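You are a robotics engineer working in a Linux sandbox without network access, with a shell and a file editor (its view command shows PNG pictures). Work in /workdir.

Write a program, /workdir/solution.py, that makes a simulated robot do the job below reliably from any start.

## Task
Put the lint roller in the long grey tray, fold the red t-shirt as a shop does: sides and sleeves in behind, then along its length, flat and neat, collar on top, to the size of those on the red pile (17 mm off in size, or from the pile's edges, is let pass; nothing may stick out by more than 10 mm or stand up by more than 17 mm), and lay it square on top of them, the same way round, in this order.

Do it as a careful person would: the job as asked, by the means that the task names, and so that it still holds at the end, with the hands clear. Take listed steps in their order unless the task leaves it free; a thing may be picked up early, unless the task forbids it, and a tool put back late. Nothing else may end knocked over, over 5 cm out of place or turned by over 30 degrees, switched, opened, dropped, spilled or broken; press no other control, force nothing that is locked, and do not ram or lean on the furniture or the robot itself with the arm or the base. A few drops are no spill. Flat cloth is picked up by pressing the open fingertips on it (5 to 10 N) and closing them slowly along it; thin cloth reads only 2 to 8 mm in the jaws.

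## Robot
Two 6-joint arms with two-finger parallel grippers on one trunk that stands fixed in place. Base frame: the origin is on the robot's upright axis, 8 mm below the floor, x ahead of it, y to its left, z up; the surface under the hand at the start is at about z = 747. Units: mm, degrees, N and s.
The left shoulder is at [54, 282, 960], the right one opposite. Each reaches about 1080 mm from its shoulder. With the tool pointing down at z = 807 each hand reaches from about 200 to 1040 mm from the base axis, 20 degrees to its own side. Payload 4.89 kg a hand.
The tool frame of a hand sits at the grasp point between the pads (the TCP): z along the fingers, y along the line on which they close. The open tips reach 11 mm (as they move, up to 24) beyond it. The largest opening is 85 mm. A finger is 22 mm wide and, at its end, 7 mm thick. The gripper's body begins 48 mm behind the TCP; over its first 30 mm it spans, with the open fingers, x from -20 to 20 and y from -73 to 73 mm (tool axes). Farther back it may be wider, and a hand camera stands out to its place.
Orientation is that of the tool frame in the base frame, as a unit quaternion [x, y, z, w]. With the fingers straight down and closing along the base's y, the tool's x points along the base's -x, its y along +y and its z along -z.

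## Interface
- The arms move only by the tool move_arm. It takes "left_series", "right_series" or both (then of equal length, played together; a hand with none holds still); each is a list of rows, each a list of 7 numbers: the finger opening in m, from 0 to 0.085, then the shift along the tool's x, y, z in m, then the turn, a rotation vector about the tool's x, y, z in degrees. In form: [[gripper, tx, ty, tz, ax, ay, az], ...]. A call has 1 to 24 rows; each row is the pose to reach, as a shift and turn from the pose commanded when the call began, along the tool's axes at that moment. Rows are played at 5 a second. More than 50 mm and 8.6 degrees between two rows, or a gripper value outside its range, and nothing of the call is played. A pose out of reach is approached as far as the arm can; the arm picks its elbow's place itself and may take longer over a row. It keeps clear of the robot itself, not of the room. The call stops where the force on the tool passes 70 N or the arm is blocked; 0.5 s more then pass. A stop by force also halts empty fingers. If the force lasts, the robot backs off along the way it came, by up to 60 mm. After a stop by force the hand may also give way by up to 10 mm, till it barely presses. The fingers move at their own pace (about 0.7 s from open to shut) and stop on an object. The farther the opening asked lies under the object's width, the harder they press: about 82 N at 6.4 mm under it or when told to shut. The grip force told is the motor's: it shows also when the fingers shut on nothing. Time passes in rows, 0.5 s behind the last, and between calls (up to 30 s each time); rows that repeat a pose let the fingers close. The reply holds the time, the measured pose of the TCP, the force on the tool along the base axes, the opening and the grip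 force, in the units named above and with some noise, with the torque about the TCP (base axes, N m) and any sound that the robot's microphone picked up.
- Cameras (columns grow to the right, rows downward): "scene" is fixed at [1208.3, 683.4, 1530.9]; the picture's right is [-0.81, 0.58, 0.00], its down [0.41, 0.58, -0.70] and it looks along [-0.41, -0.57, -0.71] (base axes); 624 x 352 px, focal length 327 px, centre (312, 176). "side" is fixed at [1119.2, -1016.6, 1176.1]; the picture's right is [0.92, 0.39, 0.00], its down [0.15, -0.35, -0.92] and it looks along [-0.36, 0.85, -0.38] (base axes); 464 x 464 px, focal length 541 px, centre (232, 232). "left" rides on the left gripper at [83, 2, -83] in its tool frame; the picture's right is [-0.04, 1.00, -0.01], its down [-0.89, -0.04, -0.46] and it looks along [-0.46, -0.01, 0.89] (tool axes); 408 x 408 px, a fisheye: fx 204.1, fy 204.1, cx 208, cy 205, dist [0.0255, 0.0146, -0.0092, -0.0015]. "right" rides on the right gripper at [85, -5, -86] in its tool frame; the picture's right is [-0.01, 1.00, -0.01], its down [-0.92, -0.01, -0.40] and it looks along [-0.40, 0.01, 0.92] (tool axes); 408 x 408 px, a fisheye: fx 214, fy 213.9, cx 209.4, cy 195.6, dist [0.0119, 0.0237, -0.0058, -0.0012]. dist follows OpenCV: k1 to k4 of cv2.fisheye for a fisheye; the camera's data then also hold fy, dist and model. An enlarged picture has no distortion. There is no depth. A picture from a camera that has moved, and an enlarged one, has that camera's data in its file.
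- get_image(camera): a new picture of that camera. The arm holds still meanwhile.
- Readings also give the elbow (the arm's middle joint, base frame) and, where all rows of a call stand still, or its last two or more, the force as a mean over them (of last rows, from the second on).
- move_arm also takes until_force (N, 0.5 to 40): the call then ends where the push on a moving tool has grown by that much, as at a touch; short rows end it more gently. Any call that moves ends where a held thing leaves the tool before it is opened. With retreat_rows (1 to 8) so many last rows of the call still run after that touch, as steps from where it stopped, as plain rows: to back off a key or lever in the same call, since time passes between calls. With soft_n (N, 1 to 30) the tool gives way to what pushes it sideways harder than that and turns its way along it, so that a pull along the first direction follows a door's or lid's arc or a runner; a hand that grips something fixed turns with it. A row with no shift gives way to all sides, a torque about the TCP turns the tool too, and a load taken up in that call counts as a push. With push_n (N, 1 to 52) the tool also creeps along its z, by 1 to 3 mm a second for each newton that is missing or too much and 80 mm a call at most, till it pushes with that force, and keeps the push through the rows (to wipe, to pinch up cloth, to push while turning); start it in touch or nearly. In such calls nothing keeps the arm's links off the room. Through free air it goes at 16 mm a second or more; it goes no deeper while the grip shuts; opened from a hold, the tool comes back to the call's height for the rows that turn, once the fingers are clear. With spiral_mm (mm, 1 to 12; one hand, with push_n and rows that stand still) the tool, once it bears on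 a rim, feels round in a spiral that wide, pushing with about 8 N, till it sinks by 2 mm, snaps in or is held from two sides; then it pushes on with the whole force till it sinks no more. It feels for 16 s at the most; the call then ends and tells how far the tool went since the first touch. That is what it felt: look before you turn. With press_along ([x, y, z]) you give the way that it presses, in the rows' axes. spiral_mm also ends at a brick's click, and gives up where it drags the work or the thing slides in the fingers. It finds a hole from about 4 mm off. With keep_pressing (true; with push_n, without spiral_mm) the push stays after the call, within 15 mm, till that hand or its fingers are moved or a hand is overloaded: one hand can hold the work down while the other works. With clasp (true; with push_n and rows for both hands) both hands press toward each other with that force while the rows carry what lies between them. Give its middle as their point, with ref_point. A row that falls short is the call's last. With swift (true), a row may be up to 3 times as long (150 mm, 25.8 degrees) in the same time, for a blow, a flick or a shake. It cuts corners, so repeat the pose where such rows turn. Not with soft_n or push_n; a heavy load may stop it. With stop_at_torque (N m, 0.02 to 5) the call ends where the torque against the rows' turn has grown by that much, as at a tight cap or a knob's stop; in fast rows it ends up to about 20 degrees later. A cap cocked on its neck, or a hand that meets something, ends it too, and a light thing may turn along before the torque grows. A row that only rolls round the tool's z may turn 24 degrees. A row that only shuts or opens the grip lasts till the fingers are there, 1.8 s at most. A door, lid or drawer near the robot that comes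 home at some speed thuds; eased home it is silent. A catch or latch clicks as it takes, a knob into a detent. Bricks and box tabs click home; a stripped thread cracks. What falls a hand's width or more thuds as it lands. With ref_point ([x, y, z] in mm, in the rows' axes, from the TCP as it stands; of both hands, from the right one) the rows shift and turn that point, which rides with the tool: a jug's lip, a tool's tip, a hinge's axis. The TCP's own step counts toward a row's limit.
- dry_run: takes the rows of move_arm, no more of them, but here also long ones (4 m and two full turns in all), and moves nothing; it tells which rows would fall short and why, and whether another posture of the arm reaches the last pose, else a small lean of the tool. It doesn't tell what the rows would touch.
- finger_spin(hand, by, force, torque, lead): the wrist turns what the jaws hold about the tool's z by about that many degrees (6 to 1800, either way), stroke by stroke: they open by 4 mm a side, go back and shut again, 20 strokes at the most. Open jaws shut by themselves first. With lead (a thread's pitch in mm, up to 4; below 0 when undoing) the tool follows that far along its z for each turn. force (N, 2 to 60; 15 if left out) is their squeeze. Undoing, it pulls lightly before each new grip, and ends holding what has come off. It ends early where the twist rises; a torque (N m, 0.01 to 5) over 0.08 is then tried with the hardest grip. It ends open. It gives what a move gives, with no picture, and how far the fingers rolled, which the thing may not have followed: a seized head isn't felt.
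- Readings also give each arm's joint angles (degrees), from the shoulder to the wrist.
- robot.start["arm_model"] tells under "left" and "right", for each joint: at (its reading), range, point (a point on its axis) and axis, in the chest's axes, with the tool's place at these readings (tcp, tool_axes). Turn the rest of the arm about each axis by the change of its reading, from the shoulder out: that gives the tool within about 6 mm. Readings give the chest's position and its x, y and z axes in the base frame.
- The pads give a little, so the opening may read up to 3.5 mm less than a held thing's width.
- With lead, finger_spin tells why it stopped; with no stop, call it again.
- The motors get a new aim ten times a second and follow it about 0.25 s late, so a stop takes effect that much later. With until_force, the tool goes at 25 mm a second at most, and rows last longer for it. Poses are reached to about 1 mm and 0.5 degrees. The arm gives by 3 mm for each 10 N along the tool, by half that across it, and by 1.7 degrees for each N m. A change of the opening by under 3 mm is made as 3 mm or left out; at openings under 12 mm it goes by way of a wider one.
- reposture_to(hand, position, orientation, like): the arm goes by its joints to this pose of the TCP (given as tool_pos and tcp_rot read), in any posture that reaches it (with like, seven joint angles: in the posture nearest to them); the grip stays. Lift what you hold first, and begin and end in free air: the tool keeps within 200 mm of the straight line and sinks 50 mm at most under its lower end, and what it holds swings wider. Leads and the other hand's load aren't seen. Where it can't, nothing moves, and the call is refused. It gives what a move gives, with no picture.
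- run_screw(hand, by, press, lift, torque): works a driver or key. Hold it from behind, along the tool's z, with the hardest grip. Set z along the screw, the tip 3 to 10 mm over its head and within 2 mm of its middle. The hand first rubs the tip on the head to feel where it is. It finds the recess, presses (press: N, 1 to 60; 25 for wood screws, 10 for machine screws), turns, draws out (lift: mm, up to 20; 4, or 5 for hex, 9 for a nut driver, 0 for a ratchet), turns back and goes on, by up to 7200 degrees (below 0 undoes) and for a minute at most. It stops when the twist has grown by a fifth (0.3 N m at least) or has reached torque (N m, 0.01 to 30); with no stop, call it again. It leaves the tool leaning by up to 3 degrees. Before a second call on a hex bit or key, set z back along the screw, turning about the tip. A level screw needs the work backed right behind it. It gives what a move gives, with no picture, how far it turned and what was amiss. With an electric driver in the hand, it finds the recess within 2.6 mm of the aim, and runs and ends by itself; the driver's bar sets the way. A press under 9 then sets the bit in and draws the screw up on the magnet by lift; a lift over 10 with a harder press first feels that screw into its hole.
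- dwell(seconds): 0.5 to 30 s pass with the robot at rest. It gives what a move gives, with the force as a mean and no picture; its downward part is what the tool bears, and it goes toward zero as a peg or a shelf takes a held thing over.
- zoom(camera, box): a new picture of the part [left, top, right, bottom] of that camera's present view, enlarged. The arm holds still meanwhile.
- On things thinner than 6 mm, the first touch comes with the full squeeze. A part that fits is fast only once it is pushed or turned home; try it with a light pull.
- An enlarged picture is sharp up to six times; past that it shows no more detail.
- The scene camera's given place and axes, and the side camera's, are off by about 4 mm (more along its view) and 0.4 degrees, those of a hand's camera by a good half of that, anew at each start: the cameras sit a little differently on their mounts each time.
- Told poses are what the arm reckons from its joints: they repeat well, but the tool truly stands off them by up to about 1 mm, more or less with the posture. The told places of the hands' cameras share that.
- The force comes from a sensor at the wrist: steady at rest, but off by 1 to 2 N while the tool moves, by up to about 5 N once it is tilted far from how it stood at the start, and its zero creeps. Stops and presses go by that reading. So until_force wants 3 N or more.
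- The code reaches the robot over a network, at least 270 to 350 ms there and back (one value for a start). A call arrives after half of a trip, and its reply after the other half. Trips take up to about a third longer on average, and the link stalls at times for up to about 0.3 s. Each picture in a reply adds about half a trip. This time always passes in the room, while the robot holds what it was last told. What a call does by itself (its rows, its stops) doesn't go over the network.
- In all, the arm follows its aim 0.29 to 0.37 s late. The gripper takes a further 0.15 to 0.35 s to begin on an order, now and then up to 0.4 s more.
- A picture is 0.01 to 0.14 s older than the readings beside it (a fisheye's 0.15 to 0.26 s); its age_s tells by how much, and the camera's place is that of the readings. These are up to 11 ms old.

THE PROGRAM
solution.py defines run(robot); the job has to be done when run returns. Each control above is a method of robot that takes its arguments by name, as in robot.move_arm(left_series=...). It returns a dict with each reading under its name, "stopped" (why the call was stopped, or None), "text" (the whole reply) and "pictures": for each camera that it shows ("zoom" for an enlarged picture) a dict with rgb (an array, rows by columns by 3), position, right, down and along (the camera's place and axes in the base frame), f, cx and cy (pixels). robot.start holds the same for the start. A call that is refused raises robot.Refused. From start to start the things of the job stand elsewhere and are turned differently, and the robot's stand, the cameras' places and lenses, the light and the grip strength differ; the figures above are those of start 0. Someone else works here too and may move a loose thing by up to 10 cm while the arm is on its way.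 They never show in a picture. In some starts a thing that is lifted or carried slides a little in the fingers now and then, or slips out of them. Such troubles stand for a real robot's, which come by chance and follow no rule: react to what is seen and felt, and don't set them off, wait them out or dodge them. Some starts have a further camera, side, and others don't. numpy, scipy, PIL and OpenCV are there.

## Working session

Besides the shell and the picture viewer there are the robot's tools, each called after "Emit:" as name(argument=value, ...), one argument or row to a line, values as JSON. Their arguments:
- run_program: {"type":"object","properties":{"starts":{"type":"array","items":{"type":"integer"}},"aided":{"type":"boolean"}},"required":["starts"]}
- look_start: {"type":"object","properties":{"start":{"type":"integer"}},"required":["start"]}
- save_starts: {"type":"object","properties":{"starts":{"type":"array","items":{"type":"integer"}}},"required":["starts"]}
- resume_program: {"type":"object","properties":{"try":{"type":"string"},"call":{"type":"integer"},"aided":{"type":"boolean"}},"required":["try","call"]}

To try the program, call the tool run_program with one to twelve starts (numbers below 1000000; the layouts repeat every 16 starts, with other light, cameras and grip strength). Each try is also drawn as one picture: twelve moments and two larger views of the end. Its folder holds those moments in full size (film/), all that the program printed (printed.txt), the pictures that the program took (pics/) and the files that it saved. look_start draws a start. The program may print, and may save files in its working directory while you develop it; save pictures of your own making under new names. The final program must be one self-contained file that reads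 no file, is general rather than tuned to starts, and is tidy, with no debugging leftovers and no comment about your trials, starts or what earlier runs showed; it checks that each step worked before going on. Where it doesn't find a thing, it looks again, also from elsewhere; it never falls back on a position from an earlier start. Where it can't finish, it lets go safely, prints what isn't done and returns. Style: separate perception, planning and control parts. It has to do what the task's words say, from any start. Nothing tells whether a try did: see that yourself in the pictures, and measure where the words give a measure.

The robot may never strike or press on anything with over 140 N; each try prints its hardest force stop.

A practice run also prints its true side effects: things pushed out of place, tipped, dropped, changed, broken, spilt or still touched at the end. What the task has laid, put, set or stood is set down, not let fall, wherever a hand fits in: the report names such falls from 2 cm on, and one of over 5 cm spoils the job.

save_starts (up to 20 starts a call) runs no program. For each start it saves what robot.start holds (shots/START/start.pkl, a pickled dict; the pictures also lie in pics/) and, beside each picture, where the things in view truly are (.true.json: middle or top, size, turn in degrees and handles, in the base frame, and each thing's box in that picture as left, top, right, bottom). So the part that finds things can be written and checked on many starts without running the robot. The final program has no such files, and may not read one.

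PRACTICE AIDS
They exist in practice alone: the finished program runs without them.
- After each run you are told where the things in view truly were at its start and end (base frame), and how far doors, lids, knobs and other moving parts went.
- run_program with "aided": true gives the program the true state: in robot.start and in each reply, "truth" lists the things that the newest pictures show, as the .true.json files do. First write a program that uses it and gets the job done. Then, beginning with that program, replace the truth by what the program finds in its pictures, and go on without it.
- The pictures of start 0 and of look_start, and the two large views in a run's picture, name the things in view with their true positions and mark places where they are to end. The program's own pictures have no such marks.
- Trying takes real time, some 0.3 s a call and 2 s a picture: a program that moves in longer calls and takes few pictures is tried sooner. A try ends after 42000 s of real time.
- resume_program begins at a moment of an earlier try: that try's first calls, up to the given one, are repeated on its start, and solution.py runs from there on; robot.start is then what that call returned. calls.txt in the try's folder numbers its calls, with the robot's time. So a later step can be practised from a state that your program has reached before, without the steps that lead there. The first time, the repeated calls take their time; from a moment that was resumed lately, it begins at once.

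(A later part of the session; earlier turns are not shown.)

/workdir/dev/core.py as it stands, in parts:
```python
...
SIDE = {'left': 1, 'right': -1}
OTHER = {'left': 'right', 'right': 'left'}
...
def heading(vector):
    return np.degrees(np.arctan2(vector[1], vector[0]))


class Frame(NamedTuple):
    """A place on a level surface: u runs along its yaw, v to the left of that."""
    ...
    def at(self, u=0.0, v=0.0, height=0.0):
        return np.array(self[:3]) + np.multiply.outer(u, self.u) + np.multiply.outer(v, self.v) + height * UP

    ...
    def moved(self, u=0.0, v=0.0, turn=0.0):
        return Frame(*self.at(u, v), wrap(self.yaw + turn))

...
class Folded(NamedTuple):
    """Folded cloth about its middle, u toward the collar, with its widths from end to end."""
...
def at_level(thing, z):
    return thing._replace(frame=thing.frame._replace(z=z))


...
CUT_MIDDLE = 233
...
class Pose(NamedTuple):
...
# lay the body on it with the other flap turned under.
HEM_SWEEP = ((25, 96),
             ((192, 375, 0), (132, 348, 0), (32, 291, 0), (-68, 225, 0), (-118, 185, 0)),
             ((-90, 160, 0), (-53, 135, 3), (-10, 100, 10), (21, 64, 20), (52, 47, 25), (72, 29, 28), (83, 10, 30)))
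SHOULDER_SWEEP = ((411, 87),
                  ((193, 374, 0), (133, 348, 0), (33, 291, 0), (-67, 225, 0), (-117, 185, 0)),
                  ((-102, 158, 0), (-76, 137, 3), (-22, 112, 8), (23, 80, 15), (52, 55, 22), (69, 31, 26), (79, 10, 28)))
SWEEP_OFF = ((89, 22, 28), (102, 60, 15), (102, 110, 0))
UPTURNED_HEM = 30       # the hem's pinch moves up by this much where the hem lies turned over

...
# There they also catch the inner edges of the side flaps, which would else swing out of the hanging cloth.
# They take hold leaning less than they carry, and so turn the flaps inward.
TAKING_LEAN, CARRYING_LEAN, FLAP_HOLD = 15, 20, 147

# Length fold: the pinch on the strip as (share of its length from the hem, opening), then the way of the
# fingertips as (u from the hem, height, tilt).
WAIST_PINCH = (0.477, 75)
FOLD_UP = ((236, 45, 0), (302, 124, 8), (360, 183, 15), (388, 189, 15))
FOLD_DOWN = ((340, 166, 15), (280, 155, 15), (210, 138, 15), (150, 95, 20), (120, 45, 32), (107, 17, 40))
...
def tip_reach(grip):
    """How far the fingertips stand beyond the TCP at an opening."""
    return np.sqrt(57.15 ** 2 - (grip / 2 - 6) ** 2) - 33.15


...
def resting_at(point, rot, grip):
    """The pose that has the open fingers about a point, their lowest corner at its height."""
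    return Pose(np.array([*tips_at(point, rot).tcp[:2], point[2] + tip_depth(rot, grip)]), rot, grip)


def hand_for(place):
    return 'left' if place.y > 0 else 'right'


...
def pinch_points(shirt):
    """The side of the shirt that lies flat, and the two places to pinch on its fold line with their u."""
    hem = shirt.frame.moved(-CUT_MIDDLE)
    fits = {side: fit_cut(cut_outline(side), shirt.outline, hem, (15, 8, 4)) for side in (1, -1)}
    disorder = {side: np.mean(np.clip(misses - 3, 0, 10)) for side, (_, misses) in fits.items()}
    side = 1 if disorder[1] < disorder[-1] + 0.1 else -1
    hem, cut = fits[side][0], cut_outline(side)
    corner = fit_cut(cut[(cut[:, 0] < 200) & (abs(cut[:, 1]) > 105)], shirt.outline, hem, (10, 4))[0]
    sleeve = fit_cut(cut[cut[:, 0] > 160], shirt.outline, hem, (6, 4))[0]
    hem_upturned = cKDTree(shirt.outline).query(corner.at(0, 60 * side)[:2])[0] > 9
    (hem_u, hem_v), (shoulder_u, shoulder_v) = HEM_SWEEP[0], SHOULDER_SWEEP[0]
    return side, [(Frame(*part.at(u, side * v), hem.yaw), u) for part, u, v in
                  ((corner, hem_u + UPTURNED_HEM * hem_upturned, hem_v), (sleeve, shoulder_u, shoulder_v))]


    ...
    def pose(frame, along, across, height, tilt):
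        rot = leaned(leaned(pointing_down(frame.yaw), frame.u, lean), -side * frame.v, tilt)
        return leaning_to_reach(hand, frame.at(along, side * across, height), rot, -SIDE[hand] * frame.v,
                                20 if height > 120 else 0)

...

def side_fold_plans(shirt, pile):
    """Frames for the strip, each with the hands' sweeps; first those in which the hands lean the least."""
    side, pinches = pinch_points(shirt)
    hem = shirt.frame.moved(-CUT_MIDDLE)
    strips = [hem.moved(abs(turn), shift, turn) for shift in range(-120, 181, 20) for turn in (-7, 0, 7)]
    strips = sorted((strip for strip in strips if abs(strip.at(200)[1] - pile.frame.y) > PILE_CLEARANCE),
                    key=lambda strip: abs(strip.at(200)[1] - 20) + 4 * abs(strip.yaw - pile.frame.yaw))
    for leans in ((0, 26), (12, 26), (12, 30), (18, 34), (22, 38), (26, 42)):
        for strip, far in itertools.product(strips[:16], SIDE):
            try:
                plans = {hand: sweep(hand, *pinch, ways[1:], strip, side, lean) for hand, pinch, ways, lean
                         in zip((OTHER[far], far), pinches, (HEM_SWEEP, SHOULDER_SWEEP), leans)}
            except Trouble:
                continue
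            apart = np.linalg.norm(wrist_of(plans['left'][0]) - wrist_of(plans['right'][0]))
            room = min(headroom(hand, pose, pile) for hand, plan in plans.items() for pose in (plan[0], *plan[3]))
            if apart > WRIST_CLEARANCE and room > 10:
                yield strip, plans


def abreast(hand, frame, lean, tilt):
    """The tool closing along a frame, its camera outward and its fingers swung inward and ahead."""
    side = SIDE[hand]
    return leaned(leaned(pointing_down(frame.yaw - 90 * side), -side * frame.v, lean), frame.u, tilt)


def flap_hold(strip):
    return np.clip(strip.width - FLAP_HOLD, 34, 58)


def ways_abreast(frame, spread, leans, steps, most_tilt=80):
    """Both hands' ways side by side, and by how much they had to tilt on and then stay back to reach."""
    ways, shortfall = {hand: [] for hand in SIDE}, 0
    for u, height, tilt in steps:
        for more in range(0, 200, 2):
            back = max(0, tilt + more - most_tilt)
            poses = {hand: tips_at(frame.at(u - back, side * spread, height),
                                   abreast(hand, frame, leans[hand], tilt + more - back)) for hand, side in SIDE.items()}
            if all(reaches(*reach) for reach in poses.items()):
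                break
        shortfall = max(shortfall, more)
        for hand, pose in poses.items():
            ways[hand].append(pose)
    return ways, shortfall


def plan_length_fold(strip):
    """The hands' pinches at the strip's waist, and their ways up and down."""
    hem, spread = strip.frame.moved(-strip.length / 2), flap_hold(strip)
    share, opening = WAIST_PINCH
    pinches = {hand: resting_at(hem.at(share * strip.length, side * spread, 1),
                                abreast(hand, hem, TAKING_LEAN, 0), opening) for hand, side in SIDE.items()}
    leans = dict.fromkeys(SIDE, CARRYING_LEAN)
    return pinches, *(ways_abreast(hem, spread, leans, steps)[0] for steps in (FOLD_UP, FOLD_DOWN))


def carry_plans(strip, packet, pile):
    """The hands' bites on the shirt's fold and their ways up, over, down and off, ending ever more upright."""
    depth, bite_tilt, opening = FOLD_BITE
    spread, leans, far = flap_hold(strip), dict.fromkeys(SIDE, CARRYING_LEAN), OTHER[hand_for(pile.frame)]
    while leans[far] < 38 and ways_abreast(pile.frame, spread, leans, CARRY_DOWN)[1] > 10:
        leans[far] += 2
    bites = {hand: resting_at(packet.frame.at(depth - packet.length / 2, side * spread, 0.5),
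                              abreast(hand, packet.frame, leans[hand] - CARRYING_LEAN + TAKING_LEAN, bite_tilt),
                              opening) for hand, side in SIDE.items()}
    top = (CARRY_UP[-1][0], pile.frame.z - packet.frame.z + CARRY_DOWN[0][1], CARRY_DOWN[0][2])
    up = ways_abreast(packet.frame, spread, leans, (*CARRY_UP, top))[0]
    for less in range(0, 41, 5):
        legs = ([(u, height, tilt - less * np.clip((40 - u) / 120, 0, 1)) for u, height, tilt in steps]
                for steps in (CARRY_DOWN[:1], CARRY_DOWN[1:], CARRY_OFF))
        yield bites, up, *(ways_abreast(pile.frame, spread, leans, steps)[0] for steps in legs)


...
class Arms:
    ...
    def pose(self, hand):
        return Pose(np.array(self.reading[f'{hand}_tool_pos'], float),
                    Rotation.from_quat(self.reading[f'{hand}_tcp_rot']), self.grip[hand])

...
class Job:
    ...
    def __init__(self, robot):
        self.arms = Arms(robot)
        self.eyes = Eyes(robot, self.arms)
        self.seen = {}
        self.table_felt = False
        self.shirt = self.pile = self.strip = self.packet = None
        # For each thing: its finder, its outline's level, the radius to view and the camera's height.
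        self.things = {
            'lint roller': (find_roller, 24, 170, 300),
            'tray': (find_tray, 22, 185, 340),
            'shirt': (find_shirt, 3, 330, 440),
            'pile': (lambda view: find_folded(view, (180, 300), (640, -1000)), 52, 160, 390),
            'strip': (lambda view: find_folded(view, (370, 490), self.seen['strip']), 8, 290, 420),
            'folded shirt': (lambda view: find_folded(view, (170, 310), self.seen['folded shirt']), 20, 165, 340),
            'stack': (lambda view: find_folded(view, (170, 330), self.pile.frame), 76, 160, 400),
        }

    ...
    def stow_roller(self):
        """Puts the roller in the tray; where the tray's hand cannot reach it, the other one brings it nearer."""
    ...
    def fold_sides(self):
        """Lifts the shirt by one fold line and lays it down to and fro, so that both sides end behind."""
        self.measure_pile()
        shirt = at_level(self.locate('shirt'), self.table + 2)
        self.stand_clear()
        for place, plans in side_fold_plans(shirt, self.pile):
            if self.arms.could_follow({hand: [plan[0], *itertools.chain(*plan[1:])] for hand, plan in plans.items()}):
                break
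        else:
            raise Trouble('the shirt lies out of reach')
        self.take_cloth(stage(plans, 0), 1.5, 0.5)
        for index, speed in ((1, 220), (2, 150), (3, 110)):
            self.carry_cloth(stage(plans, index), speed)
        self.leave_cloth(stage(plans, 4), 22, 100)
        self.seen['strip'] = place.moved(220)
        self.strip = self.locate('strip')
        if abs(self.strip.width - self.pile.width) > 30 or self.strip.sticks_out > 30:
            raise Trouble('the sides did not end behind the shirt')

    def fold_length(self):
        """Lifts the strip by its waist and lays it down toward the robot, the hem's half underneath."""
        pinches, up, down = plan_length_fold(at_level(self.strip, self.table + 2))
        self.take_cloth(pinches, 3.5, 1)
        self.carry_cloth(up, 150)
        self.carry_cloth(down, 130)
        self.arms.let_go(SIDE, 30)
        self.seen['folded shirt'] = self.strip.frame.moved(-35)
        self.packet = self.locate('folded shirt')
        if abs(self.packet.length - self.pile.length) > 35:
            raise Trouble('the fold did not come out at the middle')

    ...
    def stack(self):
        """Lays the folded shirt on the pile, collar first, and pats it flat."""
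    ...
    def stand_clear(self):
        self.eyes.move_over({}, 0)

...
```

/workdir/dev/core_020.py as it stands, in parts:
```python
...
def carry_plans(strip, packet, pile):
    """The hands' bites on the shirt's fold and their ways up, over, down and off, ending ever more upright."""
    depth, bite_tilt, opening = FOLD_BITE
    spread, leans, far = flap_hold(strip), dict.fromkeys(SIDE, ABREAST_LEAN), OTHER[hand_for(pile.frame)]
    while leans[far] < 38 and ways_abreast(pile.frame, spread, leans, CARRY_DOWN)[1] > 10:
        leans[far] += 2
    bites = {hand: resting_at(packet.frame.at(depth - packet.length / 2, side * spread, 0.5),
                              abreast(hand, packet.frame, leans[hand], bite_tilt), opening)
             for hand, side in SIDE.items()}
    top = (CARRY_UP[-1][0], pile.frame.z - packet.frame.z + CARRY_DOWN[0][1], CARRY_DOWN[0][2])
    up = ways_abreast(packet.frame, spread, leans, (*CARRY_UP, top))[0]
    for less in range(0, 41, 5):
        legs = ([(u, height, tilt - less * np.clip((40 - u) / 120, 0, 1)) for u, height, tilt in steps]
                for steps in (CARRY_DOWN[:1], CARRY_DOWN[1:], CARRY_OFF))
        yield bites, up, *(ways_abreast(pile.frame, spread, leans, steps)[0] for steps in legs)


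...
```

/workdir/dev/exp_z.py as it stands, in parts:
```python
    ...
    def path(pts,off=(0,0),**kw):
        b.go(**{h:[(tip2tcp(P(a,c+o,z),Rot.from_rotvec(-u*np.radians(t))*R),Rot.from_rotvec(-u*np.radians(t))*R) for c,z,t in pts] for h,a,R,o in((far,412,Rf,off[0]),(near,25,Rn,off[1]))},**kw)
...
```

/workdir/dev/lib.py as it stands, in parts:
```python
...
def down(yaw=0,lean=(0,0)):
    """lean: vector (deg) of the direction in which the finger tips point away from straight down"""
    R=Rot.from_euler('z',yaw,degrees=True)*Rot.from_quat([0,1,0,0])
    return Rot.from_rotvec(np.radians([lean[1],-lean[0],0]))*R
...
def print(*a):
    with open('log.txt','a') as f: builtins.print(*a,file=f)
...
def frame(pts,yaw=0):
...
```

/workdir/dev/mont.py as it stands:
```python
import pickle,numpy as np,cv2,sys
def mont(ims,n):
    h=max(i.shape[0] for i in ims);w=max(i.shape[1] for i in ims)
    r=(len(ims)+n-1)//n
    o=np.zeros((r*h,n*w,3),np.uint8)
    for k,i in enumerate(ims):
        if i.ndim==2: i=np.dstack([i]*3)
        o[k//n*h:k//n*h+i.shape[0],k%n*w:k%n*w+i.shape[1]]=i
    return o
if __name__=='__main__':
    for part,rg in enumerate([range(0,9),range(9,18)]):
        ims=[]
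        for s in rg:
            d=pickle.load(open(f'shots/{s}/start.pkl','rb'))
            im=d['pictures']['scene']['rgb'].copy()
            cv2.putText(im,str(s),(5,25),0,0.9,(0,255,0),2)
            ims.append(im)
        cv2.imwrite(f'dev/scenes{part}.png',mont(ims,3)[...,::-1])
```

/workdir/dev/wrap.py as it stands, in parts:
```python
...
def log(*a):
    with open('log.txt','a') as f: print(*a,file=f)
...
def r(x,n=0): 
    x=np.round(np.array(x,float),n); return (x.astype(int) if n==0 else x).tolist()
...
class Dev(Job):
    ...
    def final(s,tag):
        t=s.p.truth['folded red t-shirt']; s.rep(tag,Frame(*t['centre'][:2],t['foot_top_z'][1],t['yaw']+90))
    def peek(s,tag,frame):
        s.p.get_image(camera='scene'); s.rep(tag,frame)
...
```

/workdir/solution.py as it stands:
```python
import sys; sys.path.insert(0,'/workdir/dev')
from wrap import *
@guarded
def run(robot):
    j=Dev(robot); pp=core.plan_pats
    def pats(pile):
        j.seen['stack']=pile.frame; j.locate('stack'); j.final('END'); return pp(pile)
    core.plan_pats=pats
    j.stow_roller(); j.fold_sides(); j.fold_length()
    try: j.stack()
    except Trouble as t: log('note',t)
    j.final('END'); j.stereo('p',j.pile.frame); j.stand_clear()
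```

View /workdir/dev/a.png

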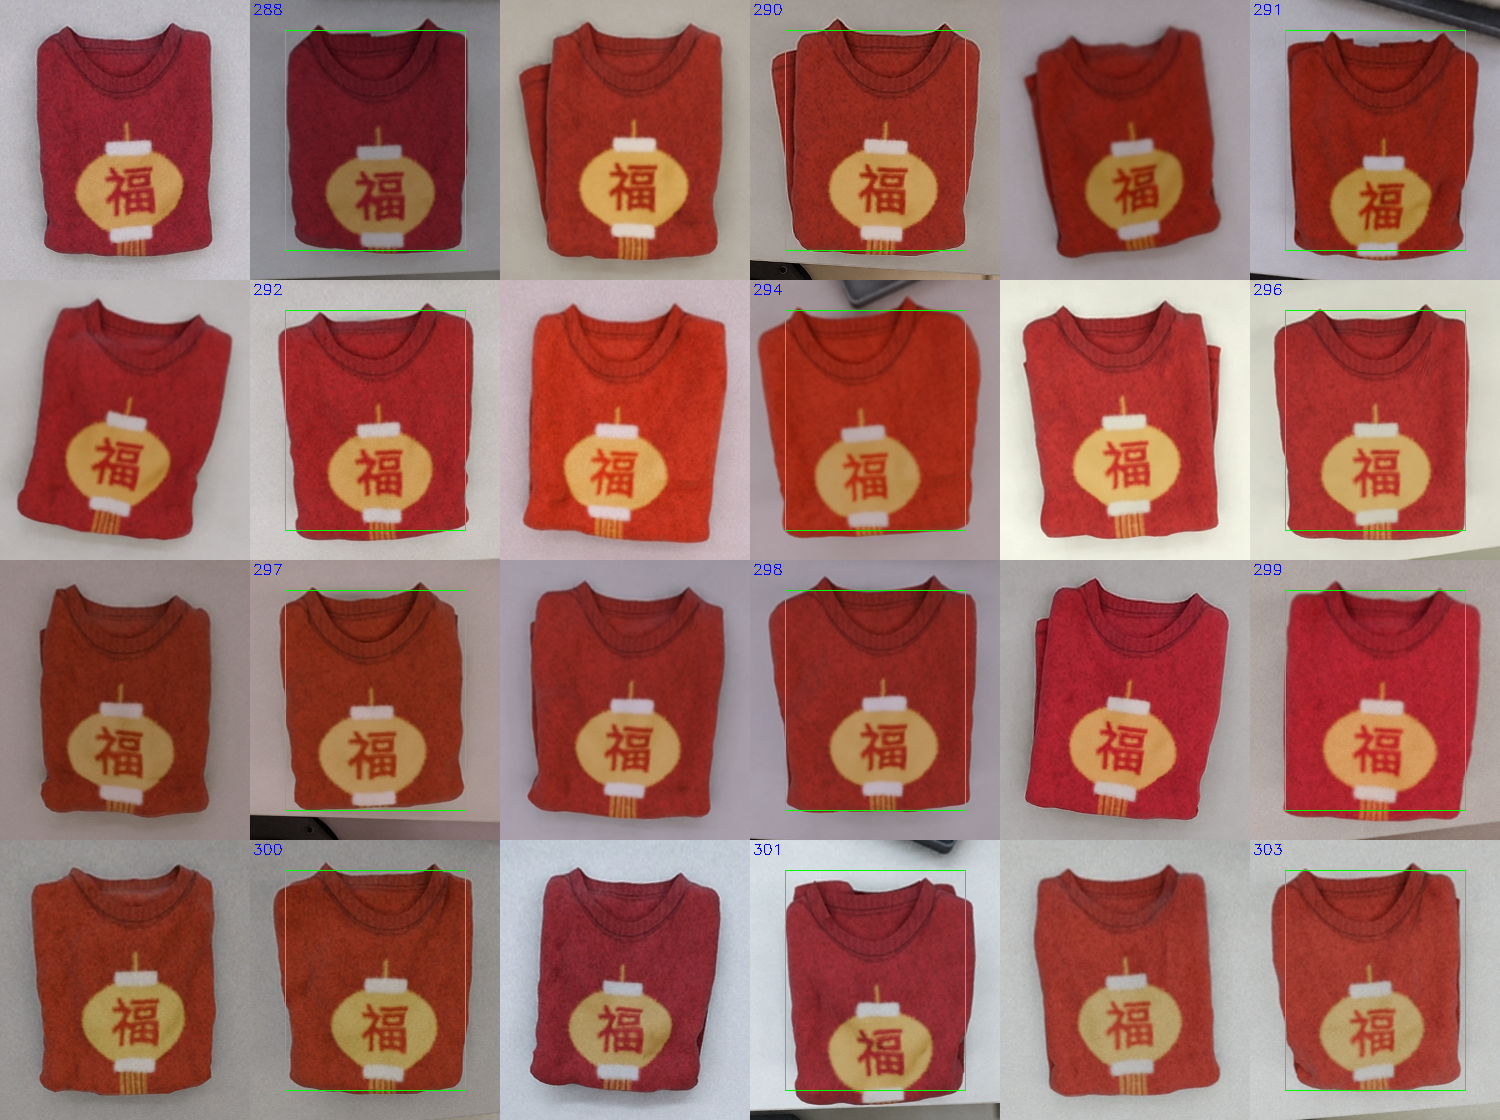

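```bash
cd /workdir; cat dev/skew.py; python dev/skew.py 021; grep -n "" runs/021_start290/moves.txt | sed -n 46,66p | cut -c1-200; cat runs/021_start290/log.txt | cut -c1-250 | tail -22
```

```text
import sys,glob,re,ast,numpy as np
for b in sys.argv[1:]:
  S=[]
  for d in sorted(glob.glob(f'runs/{b}_*')):
    rec={};var=''
    for l in open(d+'/log.txt'):
        l=l.strip().replace(', ',',')
        if l.startswith('VAR'): var=l[4:]
        if m:=re.match(r'(strip|folded shirt|up|pinched|END) own (\S+) neck (\S+) mid (\S+) top (\d+) corn (\S+)',l):
            own=ast.literal_eval(m[2]); n=ast.literal_eval(m[3])
            rec.setdefault(m[1],((own[0][1]+own[1][1])/2,n[1]))
    if 'strip' not in rec or 'folded shirt' not in rec: continue
    s=np.array(rec['strip']); o=[]
    for k in ('pinched','up','folded shirt','END'):
        if k in rec: x=np.array(rec[k])-s; o.append(f'{k[:4]} hem{x[0]:+.0f} neck{x[1]:+.0f} d{x[0]-x[1]:+.0f}')
    x=np.array(rec['folded shirt'])-s; S.append(x[0]-x[1])
    print(d[5:],var,'strip',s,' | '.join(o))
  print(b,'mean %.1f sd %.1f'%(np.mean(S),np.std(S)))
021_start288  strip [ 6. -1.] fold hem-1 neck-1 d+0 | END hem-4 neck+2 d-6
021_start290  strip [ 3. -4.] fold hem+16 neck-18 d+34 | END hem+19 neck-12 d+31
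021_start291  strip [ 0. -7.] fold hem+14 neck-5 d+19 | END hem+4 neck-4 d+8
021_start292  strip [ 2.5 -3. ] fold hem+10 neck+3 d+8 | END hem+6 neck+5 d+1
021_start294  strip [12.5 11. ] fold hem-1 neck+0 d-1 | END hem+0 neck+9 d-8
021_start296  strip [-1.5  2. ] fold hem-2 neck+5 d-7 | END hem-0 neck+2 d-2
021_start297  strip [-8. 11.] fold hem+4 neck-8 d+12 | END hem+8 neck-3 d+12
021_start298  strip [5.5 5. ] fold hem+4 neck-9 d+12 | END hem+2 neck-7 d+8
021_start299  strip [4. 1.] fold hem+10 neck-8 d+18 | END hem+0 neck-17 d+17
021_start300  strip [2.5 9. ] fold hem+3 neck-12 d+15 | END hem-2 neck-13 d+11
021_start301  strip [4. 4.] fold hem+2 neck+3 d-0 | END hem+4 neck+2 d+2
021_start303  strip [-2.5  8. ] fold hem-7 neck-8 d+1 | END hem+8 neck+8 d+0
021 mean 9.1 sd 10.9
46:68 [152] rt723 l:[713.1, 57.1, 805.3] g75.2 F[1.3, -0.7, 0.3] r:[712.9, -24.3, 806.0] g75.2 F[-0.2, 0.1, -1.2]  
47:69 [154] rt743 l:[713.8, 56.6, 768.0] g75.2 F[1.5, -0.6, 0.6] r:[712.2, -23.9, 767.3] g75.2 F[0.3, 1.1, -1.1]  
48:70 [155] rt779 l:[714.4, 55.9, 756.7] g75.2 F[0.9, -0.4, 4.5] r:[712.8, -24.2, 756.5] g75.6 F[-0.8, 0.4, 1.9]  
49:71 [159] rt881 l:[715.7, 55.5, 765.2] g6.3 F[2.5, -1.3, 17.3] r:[714.5, -24.3, 764.8] g6.3 F[-0.9, 0.9, 16.2]  
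50:72 [162] rt964 l:[884.6, 58.0, 938.8] g5.9 F[0.5, -1.3, 0.9] r:[884.8, -25.6, 938.5] g5.9 F[0.2, 0.8, 0.0]  
51:73 [165] rt1061 l:[596.6, 59.2, 770.4] g5.9 F[0.0, -0.9, 3.1] r:[596.3, -25.6, 770.9] g5.9 F[0.9, 1.3, 1.3]  
52:74 [168] rt1120 l:[560.8, 80.1, 812.3] g30.0 F[0.0, -0.9, 1.8] r:[559.3, -46.4, 814.0] g30.0 F[1.2, 0.8, -0.3]  
53:75 [172] rt1124 l:[747.0, 16.8, 995.2] g84.8 F[0.5, 0.2, 0.0] r:[470.1, -539.1, 1026.8] g85.1 F[1.1, 0.4, -0.8]  
54:78 [177] rt1129 l:[472.4, 541.7, 1025.9] g84.8 F[0.2, -0.1, 0.0] r:[618.5, -438.1, 1044.0] g85.1 F[-0.3, 0.2, -0.2]  
55:81 [180] rt1132 l:[471.0, 539.1, 1026.3] g84.8 F[0.6, -0.2, 0.6] r:[469.6, -541.2, 1025.2] g85.1 F[0.5, 0.1, -1.3]  
56:84 [185] rt1136 l:[568.7, 54.4, 819.6] g54.8 F[-0.5, 0.0, 1.9] r:[569.7, -25.4, 821.3] g55.1 F[0.2, 0.8, 0.6]  
57:85 [187] rt1144 l:[591.2, 54.9, 775.6] g54.8 F[-0.5, -0.1, 1.7] r:[596.3, -25.2, 774.7] g55.1 F[-0.2, 1.0, 0.1]  
58:86 [189] rt1186 l:[592.9, 55.6, 775.4] g5.3 F[-0.7, -0.6, 2.3] r:[597.3, -25.1, 775.0] g5.6 F[-0.4, 1.2, 0.6]  
59:87 [192] rt1257 l:[714.2, 63.6, 1031.7] g5.3 F[-0.5, -0.5, 2.0] r:[719.5, -18.6, 1033.0] g5.6 F[0.7, 1.3, -0.4]  
60:88 [197] rt1361 l:[647.6, -397.8, 1032.7] g5.3 F[0.1, -1.4, 2.2] r:[644.1, -481.4, 1032.9] g5.6 F[0.6, 0.8, 0.3]  
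61:89 [200] rt1443 l:[459.1, -395.7, 832.4] g5.3 F[0.7, -1.1, 5.4] r:[458.7, -481.2, 830.9] g5.6 F[0.4, 1.5, 1.6]  
62:90 [204] rt1487 l:[457.6, -395.3, 831.7] g30.0 F[0.6, -0.6, 1.8] r:[458.2, -482.0, 831.4] g29.7 F[0.9, 0.9, -0.1]  
63:91 [206] rt1502 l:[431.8, -396.0, 927.4] g30.0 F[0.6, -0.7, 1.7] r:[431.6, -479.8, 928.3] g29.7 F[0.6, 0.1, -1.2]  
64:92 [211] rt1505 l:[471.4, 540.8, 1023.4] g85.1 F[0.7, -0.3, 0.6] r:[617.8, -440.2, 1054.6] g85.1 F[0.1, -0.6, -1.6]  
65:95 [213] rt1509 l:[469.7, 540.0, 1026.2] g85.1 F[0.4, -0.5, -0.1]  
66:96 [216] rt1511 r:[599.0, -392.9, 872.0] g45.2 F[0.4, -0.1, -1.7]  
[90] #45 rt97 tray [837.1, -447.6, 736.0, -103.0] 258 88 true [837.0, -448.0, 748.0] -103.0
[94] #48 rt102 pile [558.0, -439.0, 736.0, -0.9] 218 178 true [559.0, -439.0, 788.0] -92.0
[103] #52 rt112 shirt [732.0, -27.6, 736.0, -0.5] true [733.0, -27.0, 738.0] None
 pinch {'right': 4.3, 'left': 3.3}
[146] #67 rt719 strip [723.6, 16.0, 736.0, -0.3] 441 181
   widths [187, 187, 187, 186, 185, 184, 183, 182, 181, 179, 177, 175, 174, 172, 170, 167] out 3
   strip own [[-223, 31, 1], [-219, -25, 1], [117, 70, 1], [117, -71, 6]] neck [211, -4, 1] mid [10, -1, 6] top 21 corn [[203, 81], [-219, 89], [-217, -96], [211, -79]]
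 pinch {'left': 6.3, 'right': 6.3}
[172] #77 rt1126 folded shirt [695.1, 21.4, 736.0, 3.6] 236 189
   widths [168, 168, 177, 185, 192, 194, 198, 202] out 6
   folded shirt own [[87, 66, 5], [81, -29, 9], [29, 57, 9], [12, -74, 15]] neck [108, -22, 2] mid [-12, -3, 12] top 38 corn [[109, 66], [-99, 83], [-114, -82], [100, -100]]
[177] #80 rt1130 pile [558.6, -439.4, 736.0, -0.6] 219 178 true [560.0, -439.0, 788.0] -92.0
 dry left hand would fall short: row 15, 16 (row 15: the arm would meet the other arm; short by 18.0 mm and 0.0 degrees; another posture of the arm reaches the last pose) right hand would fall short: row 15 (row 15: the arm would meet the robot's bod
 bite [5.3, 5.6] [2.3, 0.6]
[211] #94 rt1508 stack [560.1, -440.2, 736.0, -0.2] 232 188
   widths [171, 167, 177, 184, 190, 197, 202, 205] out 9
   stack own [[96, 54, 70], [92, -10, 70], [34, 55, 71], [13, -69, 75]] neck [104, -15, 69] mid [-10, 0, 73] top 98 corn [[85, 104], [-97, 86], [-108, -80], [90, -105]]
   END own [[98, 54, 8], [95, -10, 8], [36, 54, 9], [17, -71, 13]] neck [107, -16, 7] mid [-7, -2, 11] top 36 corn [[86, 104], [-95, 82], [-104, -84], [95, -105]]
[227] #101 rt1577 stack [560.2, -440.2, 736.0, 0.1] 232 188
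   widths [169, 170, 180, 185, 190, 196, 202, 205] out 9
   stack own [[96, 55, 70], [92, -10, 70], [34, 55, 71], [13, -69, 75]] neck [104, -16, 69] mid [-10, 0, 73] top 93 corn [[85, 105], [-104, 81], [-110, -81], [90, -105]]
   END own [[98, 55, 8], [95, -10, 8], [36, 54, 9], [17, -71, 13]] neck [107, -16, 7] mid [-7, -2, 11] top 31 corn [[86, 105], [-102, 77], [-106, -85], [95, -105]]
```

```bash
cd /workdir && python dev/skew.py 011 012 013 014 015 016 017 019 2>&1 | cut -c1-190
```

```text
numpy/_core/fromnumeric.py:3860: RuntimeWarning: Mean of empty slice.
  return _methods._mean(a, axis=axis, dtype=dtype,
numpy/_core/_methods.py:144: RuntimeWarning: invalid value encountered in scalar divide
  ret = ret.dtype.type(ret / rcount)
numpy/_core/_methods.py:222: RuntimeWarning: Degrees of freedom <= 0 for slice
  ret = _var(a, axis=axis, dtype=dtype, out=out, ddof=ddof,
numpy/_core/_methods.py:180: RuntimeWarning: invalid value encountered in divide
  arrmean = um.true_divide(arrmean, div, out=arrmean,
numpy/_core/_methods.py:214: RuntimeWarning: invalid value encountered in scalar divide
  ret = ret.dtype.type(ret / rcount)
011_start224  strip [-5. 17.] fold hem-22 neck+14 d-36 | END hem-2 neck+20 d-22
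011_start225  strip [3. 8.] fold hem-14 neck-2 d-12 | END hem-6 neck+13 d-20
011_start227  strip [-0.5  8. ] fold hem+4 neck+1 d+4 | END hem+8 neck+1 d+7
011_start228  strip [-0.5  8. ] fold hem+0 neck+1 d-1 | END hem+4 neck-1 d+4
011_start229  strip [-2.5  9. ] fold hem-6 neck-2 d-4 | END hem+108 neck+12 d+96
011_start234  strip [ -1.5 -10. ] fold hem+10 neck-5 d+14 | END hem+20 neck+5 d+15
011_start239  strip [-1.  3.] fold hem-16 neck+2 d-18
011 mean -7.6 sd 15.3
012 mean nan sd nan
013_start240 (32,50,55) strip [-0.5 -3. ] fold hem+4 neck-8 d+12 | END hem-4 neck-7 d+4
013_start242 (32,50,55) strip [ 7. -1.] fold hem+12 neck-2 d+14 | END hem+10 neck-7 d+16
013_start245 (26,38,45) strip [-10.   6.] fold hem+10 neck+3 d+6 | END hem+4 neck+2 d+2
013_start247 (20,50,40) strip [-1.  5.] fold hem+1 neck+0 d+1 | END hem-5 neck-2 d-3
013_start248 (26,50,45) strip [-6.  6.] fold hem-4 neck-1 d-2 | END hem+6 neck+3 d+2
013_start253 (34,54,45) strip [13. -3.] fold hem+4 neck+1 d+2 | END hem+3 neck-4 d+7
013_start254 (20,25,45) strip [1. 9.] fold hem+6 neck-5 d+12 | END hem+6 neck-1 d+8
013 mean 6.6 sd 6.0
014_start240 ('neg',0) strip [-1.5  3. ] fold hem+0 neck+3 d-3
014_start242 ('std',-25) strip [5.5 0. ] fold hem-4 neck+6 d-10
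014_start245 ('std',0) strip [-10.5   4. ] fold hem+17 neck-6 d+23
014_start247 corner strip [0.5 3. ] fold hem+5 neck-1 d+6 | END hem+7 neck+1 d+6
014_start248 corner strip [-5.5  7. ] fold hem-5 neck+0 d-5 | END hem-10 neck+2 d-12
014_start252 ('neg',-20) strip [11. -3.] fold hem-6 neck-3 d-3
014_start253 ('neg',-35) strip [ 9. -2.] fold hem+5 neck-11 d+16
014_start254 corner strip [-5.  9.] fold hem+14 neck-1 d+15 | END hem+1 neck-3 d+4
014 mean 4.9 sd 11.1
015_start240 (1,75,0,60,30) strip [-3.5  2. ] up hem+4 neck+1 d+4 | fold hem+4 neck+0 d+4 | END hem+4 neck+2 d+2
015_start242 (1,75,5,30,30) strip [-2.  3.] up hem+2 neck-4 d+6 | fold hem+0 neck-2 d+2
015_start244 (1,75,5,60,30) strip [-1.5  6. ] up hem-8 neck-6 d-2 | fold hem-3 neck+7 d-10
015_start245 (1,75,0,30,70) strip [-9.  8.] up hem+10 neck+11 d-0 | fold hem+3 neck+5 d-2
015_start246 (1,75,0,60,70) strip [1. 0.] up hem+2 neck-6 d+8 | fold hem+6 neck-2 d+8 | END hem+8 neck+3 d+6
015_start247 (0,75,5,30,30) strip [-6.  9.] up hem+20 neck-7 d+28 | fold hem+26 neck-2 d+28 | END hem+17 neck+2 d+15
015_start248 (1,50,5,60,30) strip [-6.  9.] up hem+4 neck+2 d+2 | fold hem+5 neck-1 d+6 | END hem+13 neck-5 d+18
015_start249 (0,75,5,30,70) strip [12.  2.] up hem+1 neck+1 d+0 | fold hem-2 neck-3 d+1
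015_start251 (1,50,5,30,30) strip [7. 0.] up hem+14 neck+4 d+10 | fold hem+8 neck-12 d+20 | END hem+2 neck-13 d+16
015_start252 (0,75,5,60,70) strip [-7.5 15. ] up hem-2 neck+6 d-8 | fold hem+10 neck+10 d-0 | END hem+15 neck+15 d+0
015_start253 (1,75,5,60,70) strip [-1.5  3. ] up hem+6 neck-1 d+6 | fold hem+2 neck+3 d-0 | END hem+8 neck+6 d+2
015_start254 (1,50,5,30,70) strip [-0.5  8. ] up hem-2 neck-8 d+6 | fold hem+1 neck-7 d+8 | END hem+8 neck-12 d+20
015 mean 5.4 sd 9.8
016_start240 (34,0,'F') strip [-2.5  2. ] up hem+7 neck-2 d+9 | fold hem+1 neck-3 d+4 | END hem+1 neck+2 d-1
016_start242 (34,12,'F') strip [-0.5  1. ] up hem+2 neck-3 d+4 | fold hem+8 neck-6 d+14
016_start244 (34,0,'S') strip [-2.  6.] up hem+3 neck-7 d+10 | fold hem+5 neck+0 d+5 | END hem+22 neck+41 d-19
016_start246 (44,15,'S') strip [1.5 1. ] up hem-7 neck-7 d+0 | fold hem-6 neck+0 d-6 | END hem+12 neck+12 d+0
016_start247 (34,0,'S') strip [-0.5  3. ] up hem+5 neck-4 d+9 | fold hem+10 neck-9 d+19 | END hem+6 neck-12 d+18
016_start248 (44,15,'S') strip [-7.  9.] up hem+6 neck+8 d-2 | fold hem-8 neck-3 d-5 | END hem+0 neck+0 d+0
016_start249 (34,0,'F') strip [16.  3.] up hem-6 neck+3 d-8 | fold hem-15 neck-5 d-10 | END hem-10 neck+3 d-12
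016_start251 (34,12,'S') strip [ 4. -1.] up hem+14 neck-17 d+32 | fold hem+12 neck-15 d+26 | END hem+4 neck+23 d-20
016_start252 (44,15,'F') strip [  4. -14.] up hem+6 neck-9 d+15 | fold hem+6 neck-18 d+24 | END hem+3 neck-8 d+11
016_start253 (34,12,'S') strip [-2.5  2. ] up hem+8 neck-11 d+20 | fold hem+14 neck+0 d+14 | END hem+20 neck+16 d+4
016_start254 (34,12,'F') strip [ 1. 11.] up hem+0 neck-10 d+10 | fold hem+12 neck+0 d+12 | END hem+9 neck-5 d+14
016 mean 8.9 sd 11.7
017_start256 208 strip [ 5.5 -4. ] pinc hem+8 neck+8 d+0 | up hem+15 neck-1 d+16 | fold hem+16 neck-3 d+19 | END hem+7 neck+1 d+6
017_start257 212 strip [ 8. -4.] pinc hem-2 neck-3 d+1 | up hem+4 neck-3 d+7 | fold hem+12 neck-4 d+16 | END hem+6 neck+0 d+6
017_start258 204 strip [  1. -10.] pinc hem+0 neck-3 d+4 | up hem+4 neck+4 d+0 | fold hem+6 neck+4 d+2
017_start259 208 strip [ 9.5 -7. ] pinc hem-6 neck-8 d+2 | up hem+8 neck-4 d+12 | fold hem+12 neck+3 d+9 | END hem+2 neck+7 d-6
017_start261 204 strip [6.5 4. ] pinc hem-0 neck-3 d+2 | up hem+18 neck+1 d+17 | fold hem+20 neck-7 d+28 | END hem+1 neck+1 d+0
017_start262 208 strip [ 9.5 -5. ] pinc hem-1 neck-4 d+3 | up hem+8 neck+0 d+8 | fold hem+12 neck-5 d+17 | END hem+4 neck+3 d+1
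017_start265 208 strip [-5.5  1. ] pinc hem+8 neck+0 d+8 | up hem+0 neck-1 d+1 | fold hem-0 neck-1 d+0
017_start266 212 strip [ 0. 12.] pinc hem+5 neck+2 d+3 | up hem-5 neck+3 d-8 | fold hem-12 neck-4 d-8
017_start267 204 strip [12.  5.] pinc hem+5 neck-1 d+6 | up hem-2 neck-2 d+0 | fold hem-1 neck-1 d+0 | END hem-12 neck+2 d-14
017_start268 208 strip [-3.  4.] pinc hem+4 neck+4 d+0 | up hem+5 neck+7 d-2 | fold hem-0 neck-4 d+4 | END hem-2 neck-7 d+4
017_start269 212 strip [ 5. -9.] pinc hem-1 neck-1 d+0 | up hem+10 neck+5 d+6 | fold hem+10 neck+1 d+8 | END hem-4 neck-1 d-2
017_start271 208 strip [-6.5 -2. ] pinc hem+2 neck+0 d+2 | up hem+2 neck+4 d-2 | fold hem-7 neck-5 d-2 | END hem+14 neck-9 d+24
017 mean 7.6 sd 10.0
019_start274 (141,15) strip [5.5 7. ] fold hem+18 neck-10 d+28 | END hem+11 neck-18 d+29
019_start276 (147,8) strip [32. -3.] fold hem+10 neck-2 d+12
019_start277 (141,8) strip [ 2.5 -1. ] fold hem+7 neck-3 d+10 | END hem+0 neck-2 d+2
019_start278 (141,15) strip [  6. -12.] fold hem+16 neck+1 d+15 | END hem+3 neck-15 d+18
019_start279 (147,8) strip [ 0. -3.] fold hem+10 neck-2 d+12 | END hem+8 neck+1 d+6
019_start280 (141,8) strip [13.5  0. ] fold hem-4 neck-4 d+0 | END hem-5 neck-12 d+7
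019_start281 (141,15) strip [-4.5  3. ] fold hem-10 neck+4 d-14 | END hem-8 neck+18 d-26
019_start282 (147,8) strip [-4.  1.] fold hem+4 neck-2 d+6 | END hem-2 neck+4 d-6
019_start283 (141,8) strip [5.5 3. ] fold hem+14 neck-8 d+22 | END hem-2 neck-1 d-0
019_start285 (141,15) strip [6.5 1. ] fold hem+14 neck-5 d+19 | END hem+10 neck-11 d+20
019_start286 (147,8) strip [  3. -10.] fold hem+2 neck+0 d+2 | END hem+8 neck+6 d+2
019 mean 10.4 sd 11.0
```

```bash
cd /workdir && python - <<'E'
s=open('dev/core.py').read()
def rep(a,b):
    global s
    assert s.count(a)==1,a
    s=s.replace(a,b)
rep('''HEM_SWEEP = ((25, 96),
             ((192, 375, 0), (132, 348, 0), (32, 291, 0), (-68, 225, 0), (-118, 185, 0)),
             ((-90, 160, 0), (-53, 135, 3), (-10, 100, 10), (21, 64, 20), (52, 47, 25), (72, 29, 28), (83, 10, 30)))
''','''HEM_SWEEP = ((25, 91),
             ((204, 372, 0), (144, 346, 0), (44, 290, 0), (-56, 225, 0), (-106, 185, 0)),
             ((-82, 160, 0), (-49, 135, 3), (-10, 100, 10), (19, 64, 20), (48, 47, 25), (68, 29, 28), (79, 10, 30)))
''')
rep('''                  ((-102, 158, 0), (-76, 137, 3), (-22, 112, 8), (23, 80, 15), (52, 55, 22), (69, 31, 26), (79, 10, 28)))
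''','''                  ((-102, 158, 0), (-76, 137, 3), (-22, 112, 8), (23, 80, 15), (52, 55, 22), (69, 31, 26),
                   (79, 10, 28)))
''')
rep('''# They take hold leaning less than they carry, and so turn the flaps inward.
TAKING_LEAN, CARRYING_LEAN, FLAP_HOLD = 15, 20, 147
''','''# They take hold leaning less than they carry, and so twist the flaps inward: stiff cloth little, limp cloth more.
ABREAST_LEAN, FLAP_HOLD, FLAP_TWISTS = 21, 146, (2.5, 9)
STRIP_SHAPES = (0.387, 0.417)   # width over length of the strip, from stiff cloth to limp cloth
''')
rep('''# Length fold: the pinch on the strip as (share of its length from the hem, opening), then the way of the
# fingertips as (u from the hem, height, tilt).
WAIST_PINCH = (0.477, 75)
''','''# Length fold: the pinch as a share of the strip's length from the hem (stiff cloth, limp cloth), its slant
# against the drift of the lower half toward the side folded last, and its opening. Then the way of the
# fingertips as (u from the hem, height, tilt).
WAIST_SHARES, WAIST_SLANT, WAIST_OPENING = (0.469, 0.481), {1: -1.2, -1: 0.4}, 75
''')
rep('''def ways_abreast(''','''def by_limpness(strip, values):
    """A setting between its values for stiff and for limp cloth, which comes out of the side folds wider."""
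    return np.interp(strip.width / strip.length, STRIP_SHAPES, values)


def ways_abreast(''')
rep('''                                   abreast(hand, frame, leans[hand], tilt + more - back)) for hand, side in SIDE.items()}
''','''                                   abreast(hand, frame, leans[hand], tilt + more - back))
                     for hand, side in SIDE.items()}
''')
a=s.index('def plan_length_fold'); b=s.index('def carry_plans')
s=s[:a]+'''def plan_length_fold(strip, last_side):
    """The hands' pinches at the strip's waist, and their ways up and down."""
    lower_half = by_limpness(strip, WAIST_SHARES) * strip.length
    waist = strip.frame.moved(lower_half - strip.length / 2, 0, WAIST_SLANT[last_side])
    spread, lean = flap_hold(strip), ABREAST_LEAN - by_limpness(strip, FLAP_TWISTS)
    pinches = {hand: resting_at(waist.at(0, side * spread, 1), abreast(hand, waist, lean, 0), WAIST_OPENING)
               for hand, side in SIDE.items()}
    return pinches, *(ways_abreast(waist.moved(-lower_half), spread, dict.fromkeys(SIDE, ABREAST_LEAN), steps)[0]
                      for steps in (FOLD_UP, FOLD_DOWN))


'''+s[b:]
rep("dict.fromkeys(SIDE, CARRYING_LEAN), OTHER","dict.fromkeys(SIDE, ABREAST_LEAN), OTHER")
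rep('''    bites = {hand: resting_at(packet''','''    twist = by_limpness(strip, FLAP_TWISTS)
    bites = {hand: resting_at(packet''')
rep('''leans[hand] - CARRYING_LEAN + TAKING_LEAN, bite_tilt),
                              opening) for hand, side in SIDE.items()}''','''leans[hand] - twist, bite_tilt), opening)
             for hand, side in SIDE.items()}''')
rep('''def side_fold_plans(shirt, pile):''','''def side_fold_plans(shirt, side, pinches, pile):''')
rep('''    side, pinches = pinch_points(shirt)
    hem = shirt.frame.moved(-CUT_MIDDLE)
    strips''','''    hem = shirt.frame.moved(-CUT_MIDDLE)
    strips''')
rep('''        self.stand_clear()
        for place, plans in side_fold_plans(shirt, self.pile):''','''        self.last_side, pinches = pinch_points(shirt)
        self.stand_clear()
        for place, plans in side_fold_plans(shirt, self.last_side, pinches, self.pile):''')
rep("self.shirt = self.pile = self.strip = self.packet = None","self.shirt = self.pile = self.last_side = self.strip = self.packet = None")
rep("plan_length_fold(at_level(self.strip, self.table + 2))","plan_length_fold(at_level(self.strip, self.table + 2), self.last_side)")
open('dev/core.py','w').write(s)
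E
grep -n "WRISTS_ABREAST" dev/core_019.py; python - <<'E'
import numpy as np
for sp in (28,34,36,40): print(sp,[round(2*(sp+266*np.sin(np.radians(l)))) for l in (10,12,13,14,15)])
E
grep -h "strip \[" runs/021_*/log.txt | awk '{print $(NF-1),$NF,$NF/$(NF-1)}'
```

```text
345:WRISTS_ABREAST = 210    # and while they work side by side
548:    return spread, np.degrees(np.arcsin((WRISTS_ABREAST / 2 - spread) / (WRIST_BEHIND + tip_reach(0))))
28 [148, 167, 176, 185, 194]
34 [160, 179, 188, 197, 206]
36 [164, 183, 192, 201, 210]
40 [172, 191, 200, 209, 218]
443 173 0.390519
441 181 0.410431
429 174 0.405594
434 178 0.410138
432 182 0.421296
434 180 0.414747
433 173 0.399538
433 184 0.424942
435 184 0.422989
432 180 0.416667
429 175 0.407925
423 171 0.404255
```

```bash
cd /workdir && python - <<'E'
s=open('dev/core.py').read()
def rep(a,b):
    global s
    assert s.count(a)==1,a
    s=s.replace(a,b)
rep('''# They take hold leaning less than they carry, and so twist the flaps inward: stiff cloth little, limp cloth more.
ABREAST_LEAN, FLAP_HOLD, FLAP_TWISTS = 21, 146, (2.5, 9)''','''# Once they have hold they lean on, and so twist the flaps inward: stiff cloth a little, limp cloth more.
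ABREAST_LEAN, FLAP_HOLD, FLAP_TWISTS = 15, 146, (2.5, 9)''')
rep('''    spread, lean = flap_hold(strip), ABREAST_LEAN - by_limpness(strip, FLAP_TWISTS)
    pinches = {hand: resting_at(waist.at(0, side * spread, 1), abreast(hand, waist, lean, 0), WAIST_OPENING)
               for hand, side in SIDE.items()}
    return pinches, *(ways_abreast(waist.moved(-lower_half), spread, dict.fromkeys(SIDE, ABREAST_LEAN), steps)[0]
                      for steps in (FOLD_UP, FOLD_DOWN))
''','''    spread, twist = flap_hold(strip)
    leans = dict.fromkeys(SIDE, ABREAST_LEAN + twist)
    pinches = {hand: resting_at(waist.at(0, side * spread, 1), abreast(hand, waist, ABREAST_LEAN, 0), WAIST_OPENING)
               for hand, side in SIDE.items()}
    return pinches, *(ways_abreast(waist.moved(-lower_half), spread, leans, steps)[0] for steps in (FOLD_UP, FOLD_DOWN))
''')
rep('''    spread, leans, far = flap_hold(strip), dict.fromkeys(SIDE, ABREAST_LEAN), OTHER[hand_for(pile.frame)]
''','''    spread, twist = flap_hold(strip)
    leans, far = dict.fromkeys(SIDE, ABREAST_LEAN + twist), OTHER[hand_for(pile.frame)]
''')
rep('''    twist = by_limpness(strip, FLAP_TWISTS)
    bites''','''    bites''')
a=s.index('def flap_hold'); b=s.index('def by_limpness'); c=s.index('def ways_abreast')
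s=s[:a]+s[b:c]+'''def flap_hold(strip):
    """How far from the strip's middle line the hands hold it, and by how much they twist the flaps."""
    return np.clip(strip.width - FLAP_HOLD, 34, 58), by_limpness(strip, FLAP_TWISTS)


'''+s[c:]
open('dev/core.py','w').write(s)
E
cat > dev/exp_022.py <<'E'
import sys; sys.path.insert(0,'/workdir/dev')
from wrap import *
@guarded
def run(robot):
    j=Dev(robot); cc=j.carry_cloth
    def carry(ways,speed):
        cc(ways,speed)
        if j.strip:
            a,b=[j.arms.pose(h) for h in SIDE]; t=[p.tcp+p.rot.apply([0,0,tip_reach(0)]) for p in (a,b)]
            j.peek('hang',Frame(*(t[0]+t[1])/2,heading(t[0]-t[1])-90))
    j.carry_cloth=carry
    j.stow_roller(); j.fold_sides(); log('VAR',j.last_side,r(flap_hold(j.strip))); j.fold_length()
    try: j.stack()
    except Trouble as t: log('note',t)
    j.final('END'); j.stand_clear()
E
cp dev/exp_022.py solution.py; python -c "
import sys; sys.path.insert(0,'dev')
from core import *
s=Folded(Frame(720,20,740,2),435,np.array([175.]*10),2,True)
p,u,d=plan_length_fold(s,1); print(p['left'].tcp,p['right'].tcp,u['left'][0].tcp)
k=s._replace(length=225); print(next(carry_plans(s,k,k._replace(frame=Frame(650,-400,802,0))))[0]['left'].tcp)"
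```

```text
[708.62329199  59.74828444 757.62805679] [709.74389417 -20.50371895 757.62805679] [737.91151338  62.44367356 807.1384011 ]
[622.85004966  56.76182334 779.05331898]
```

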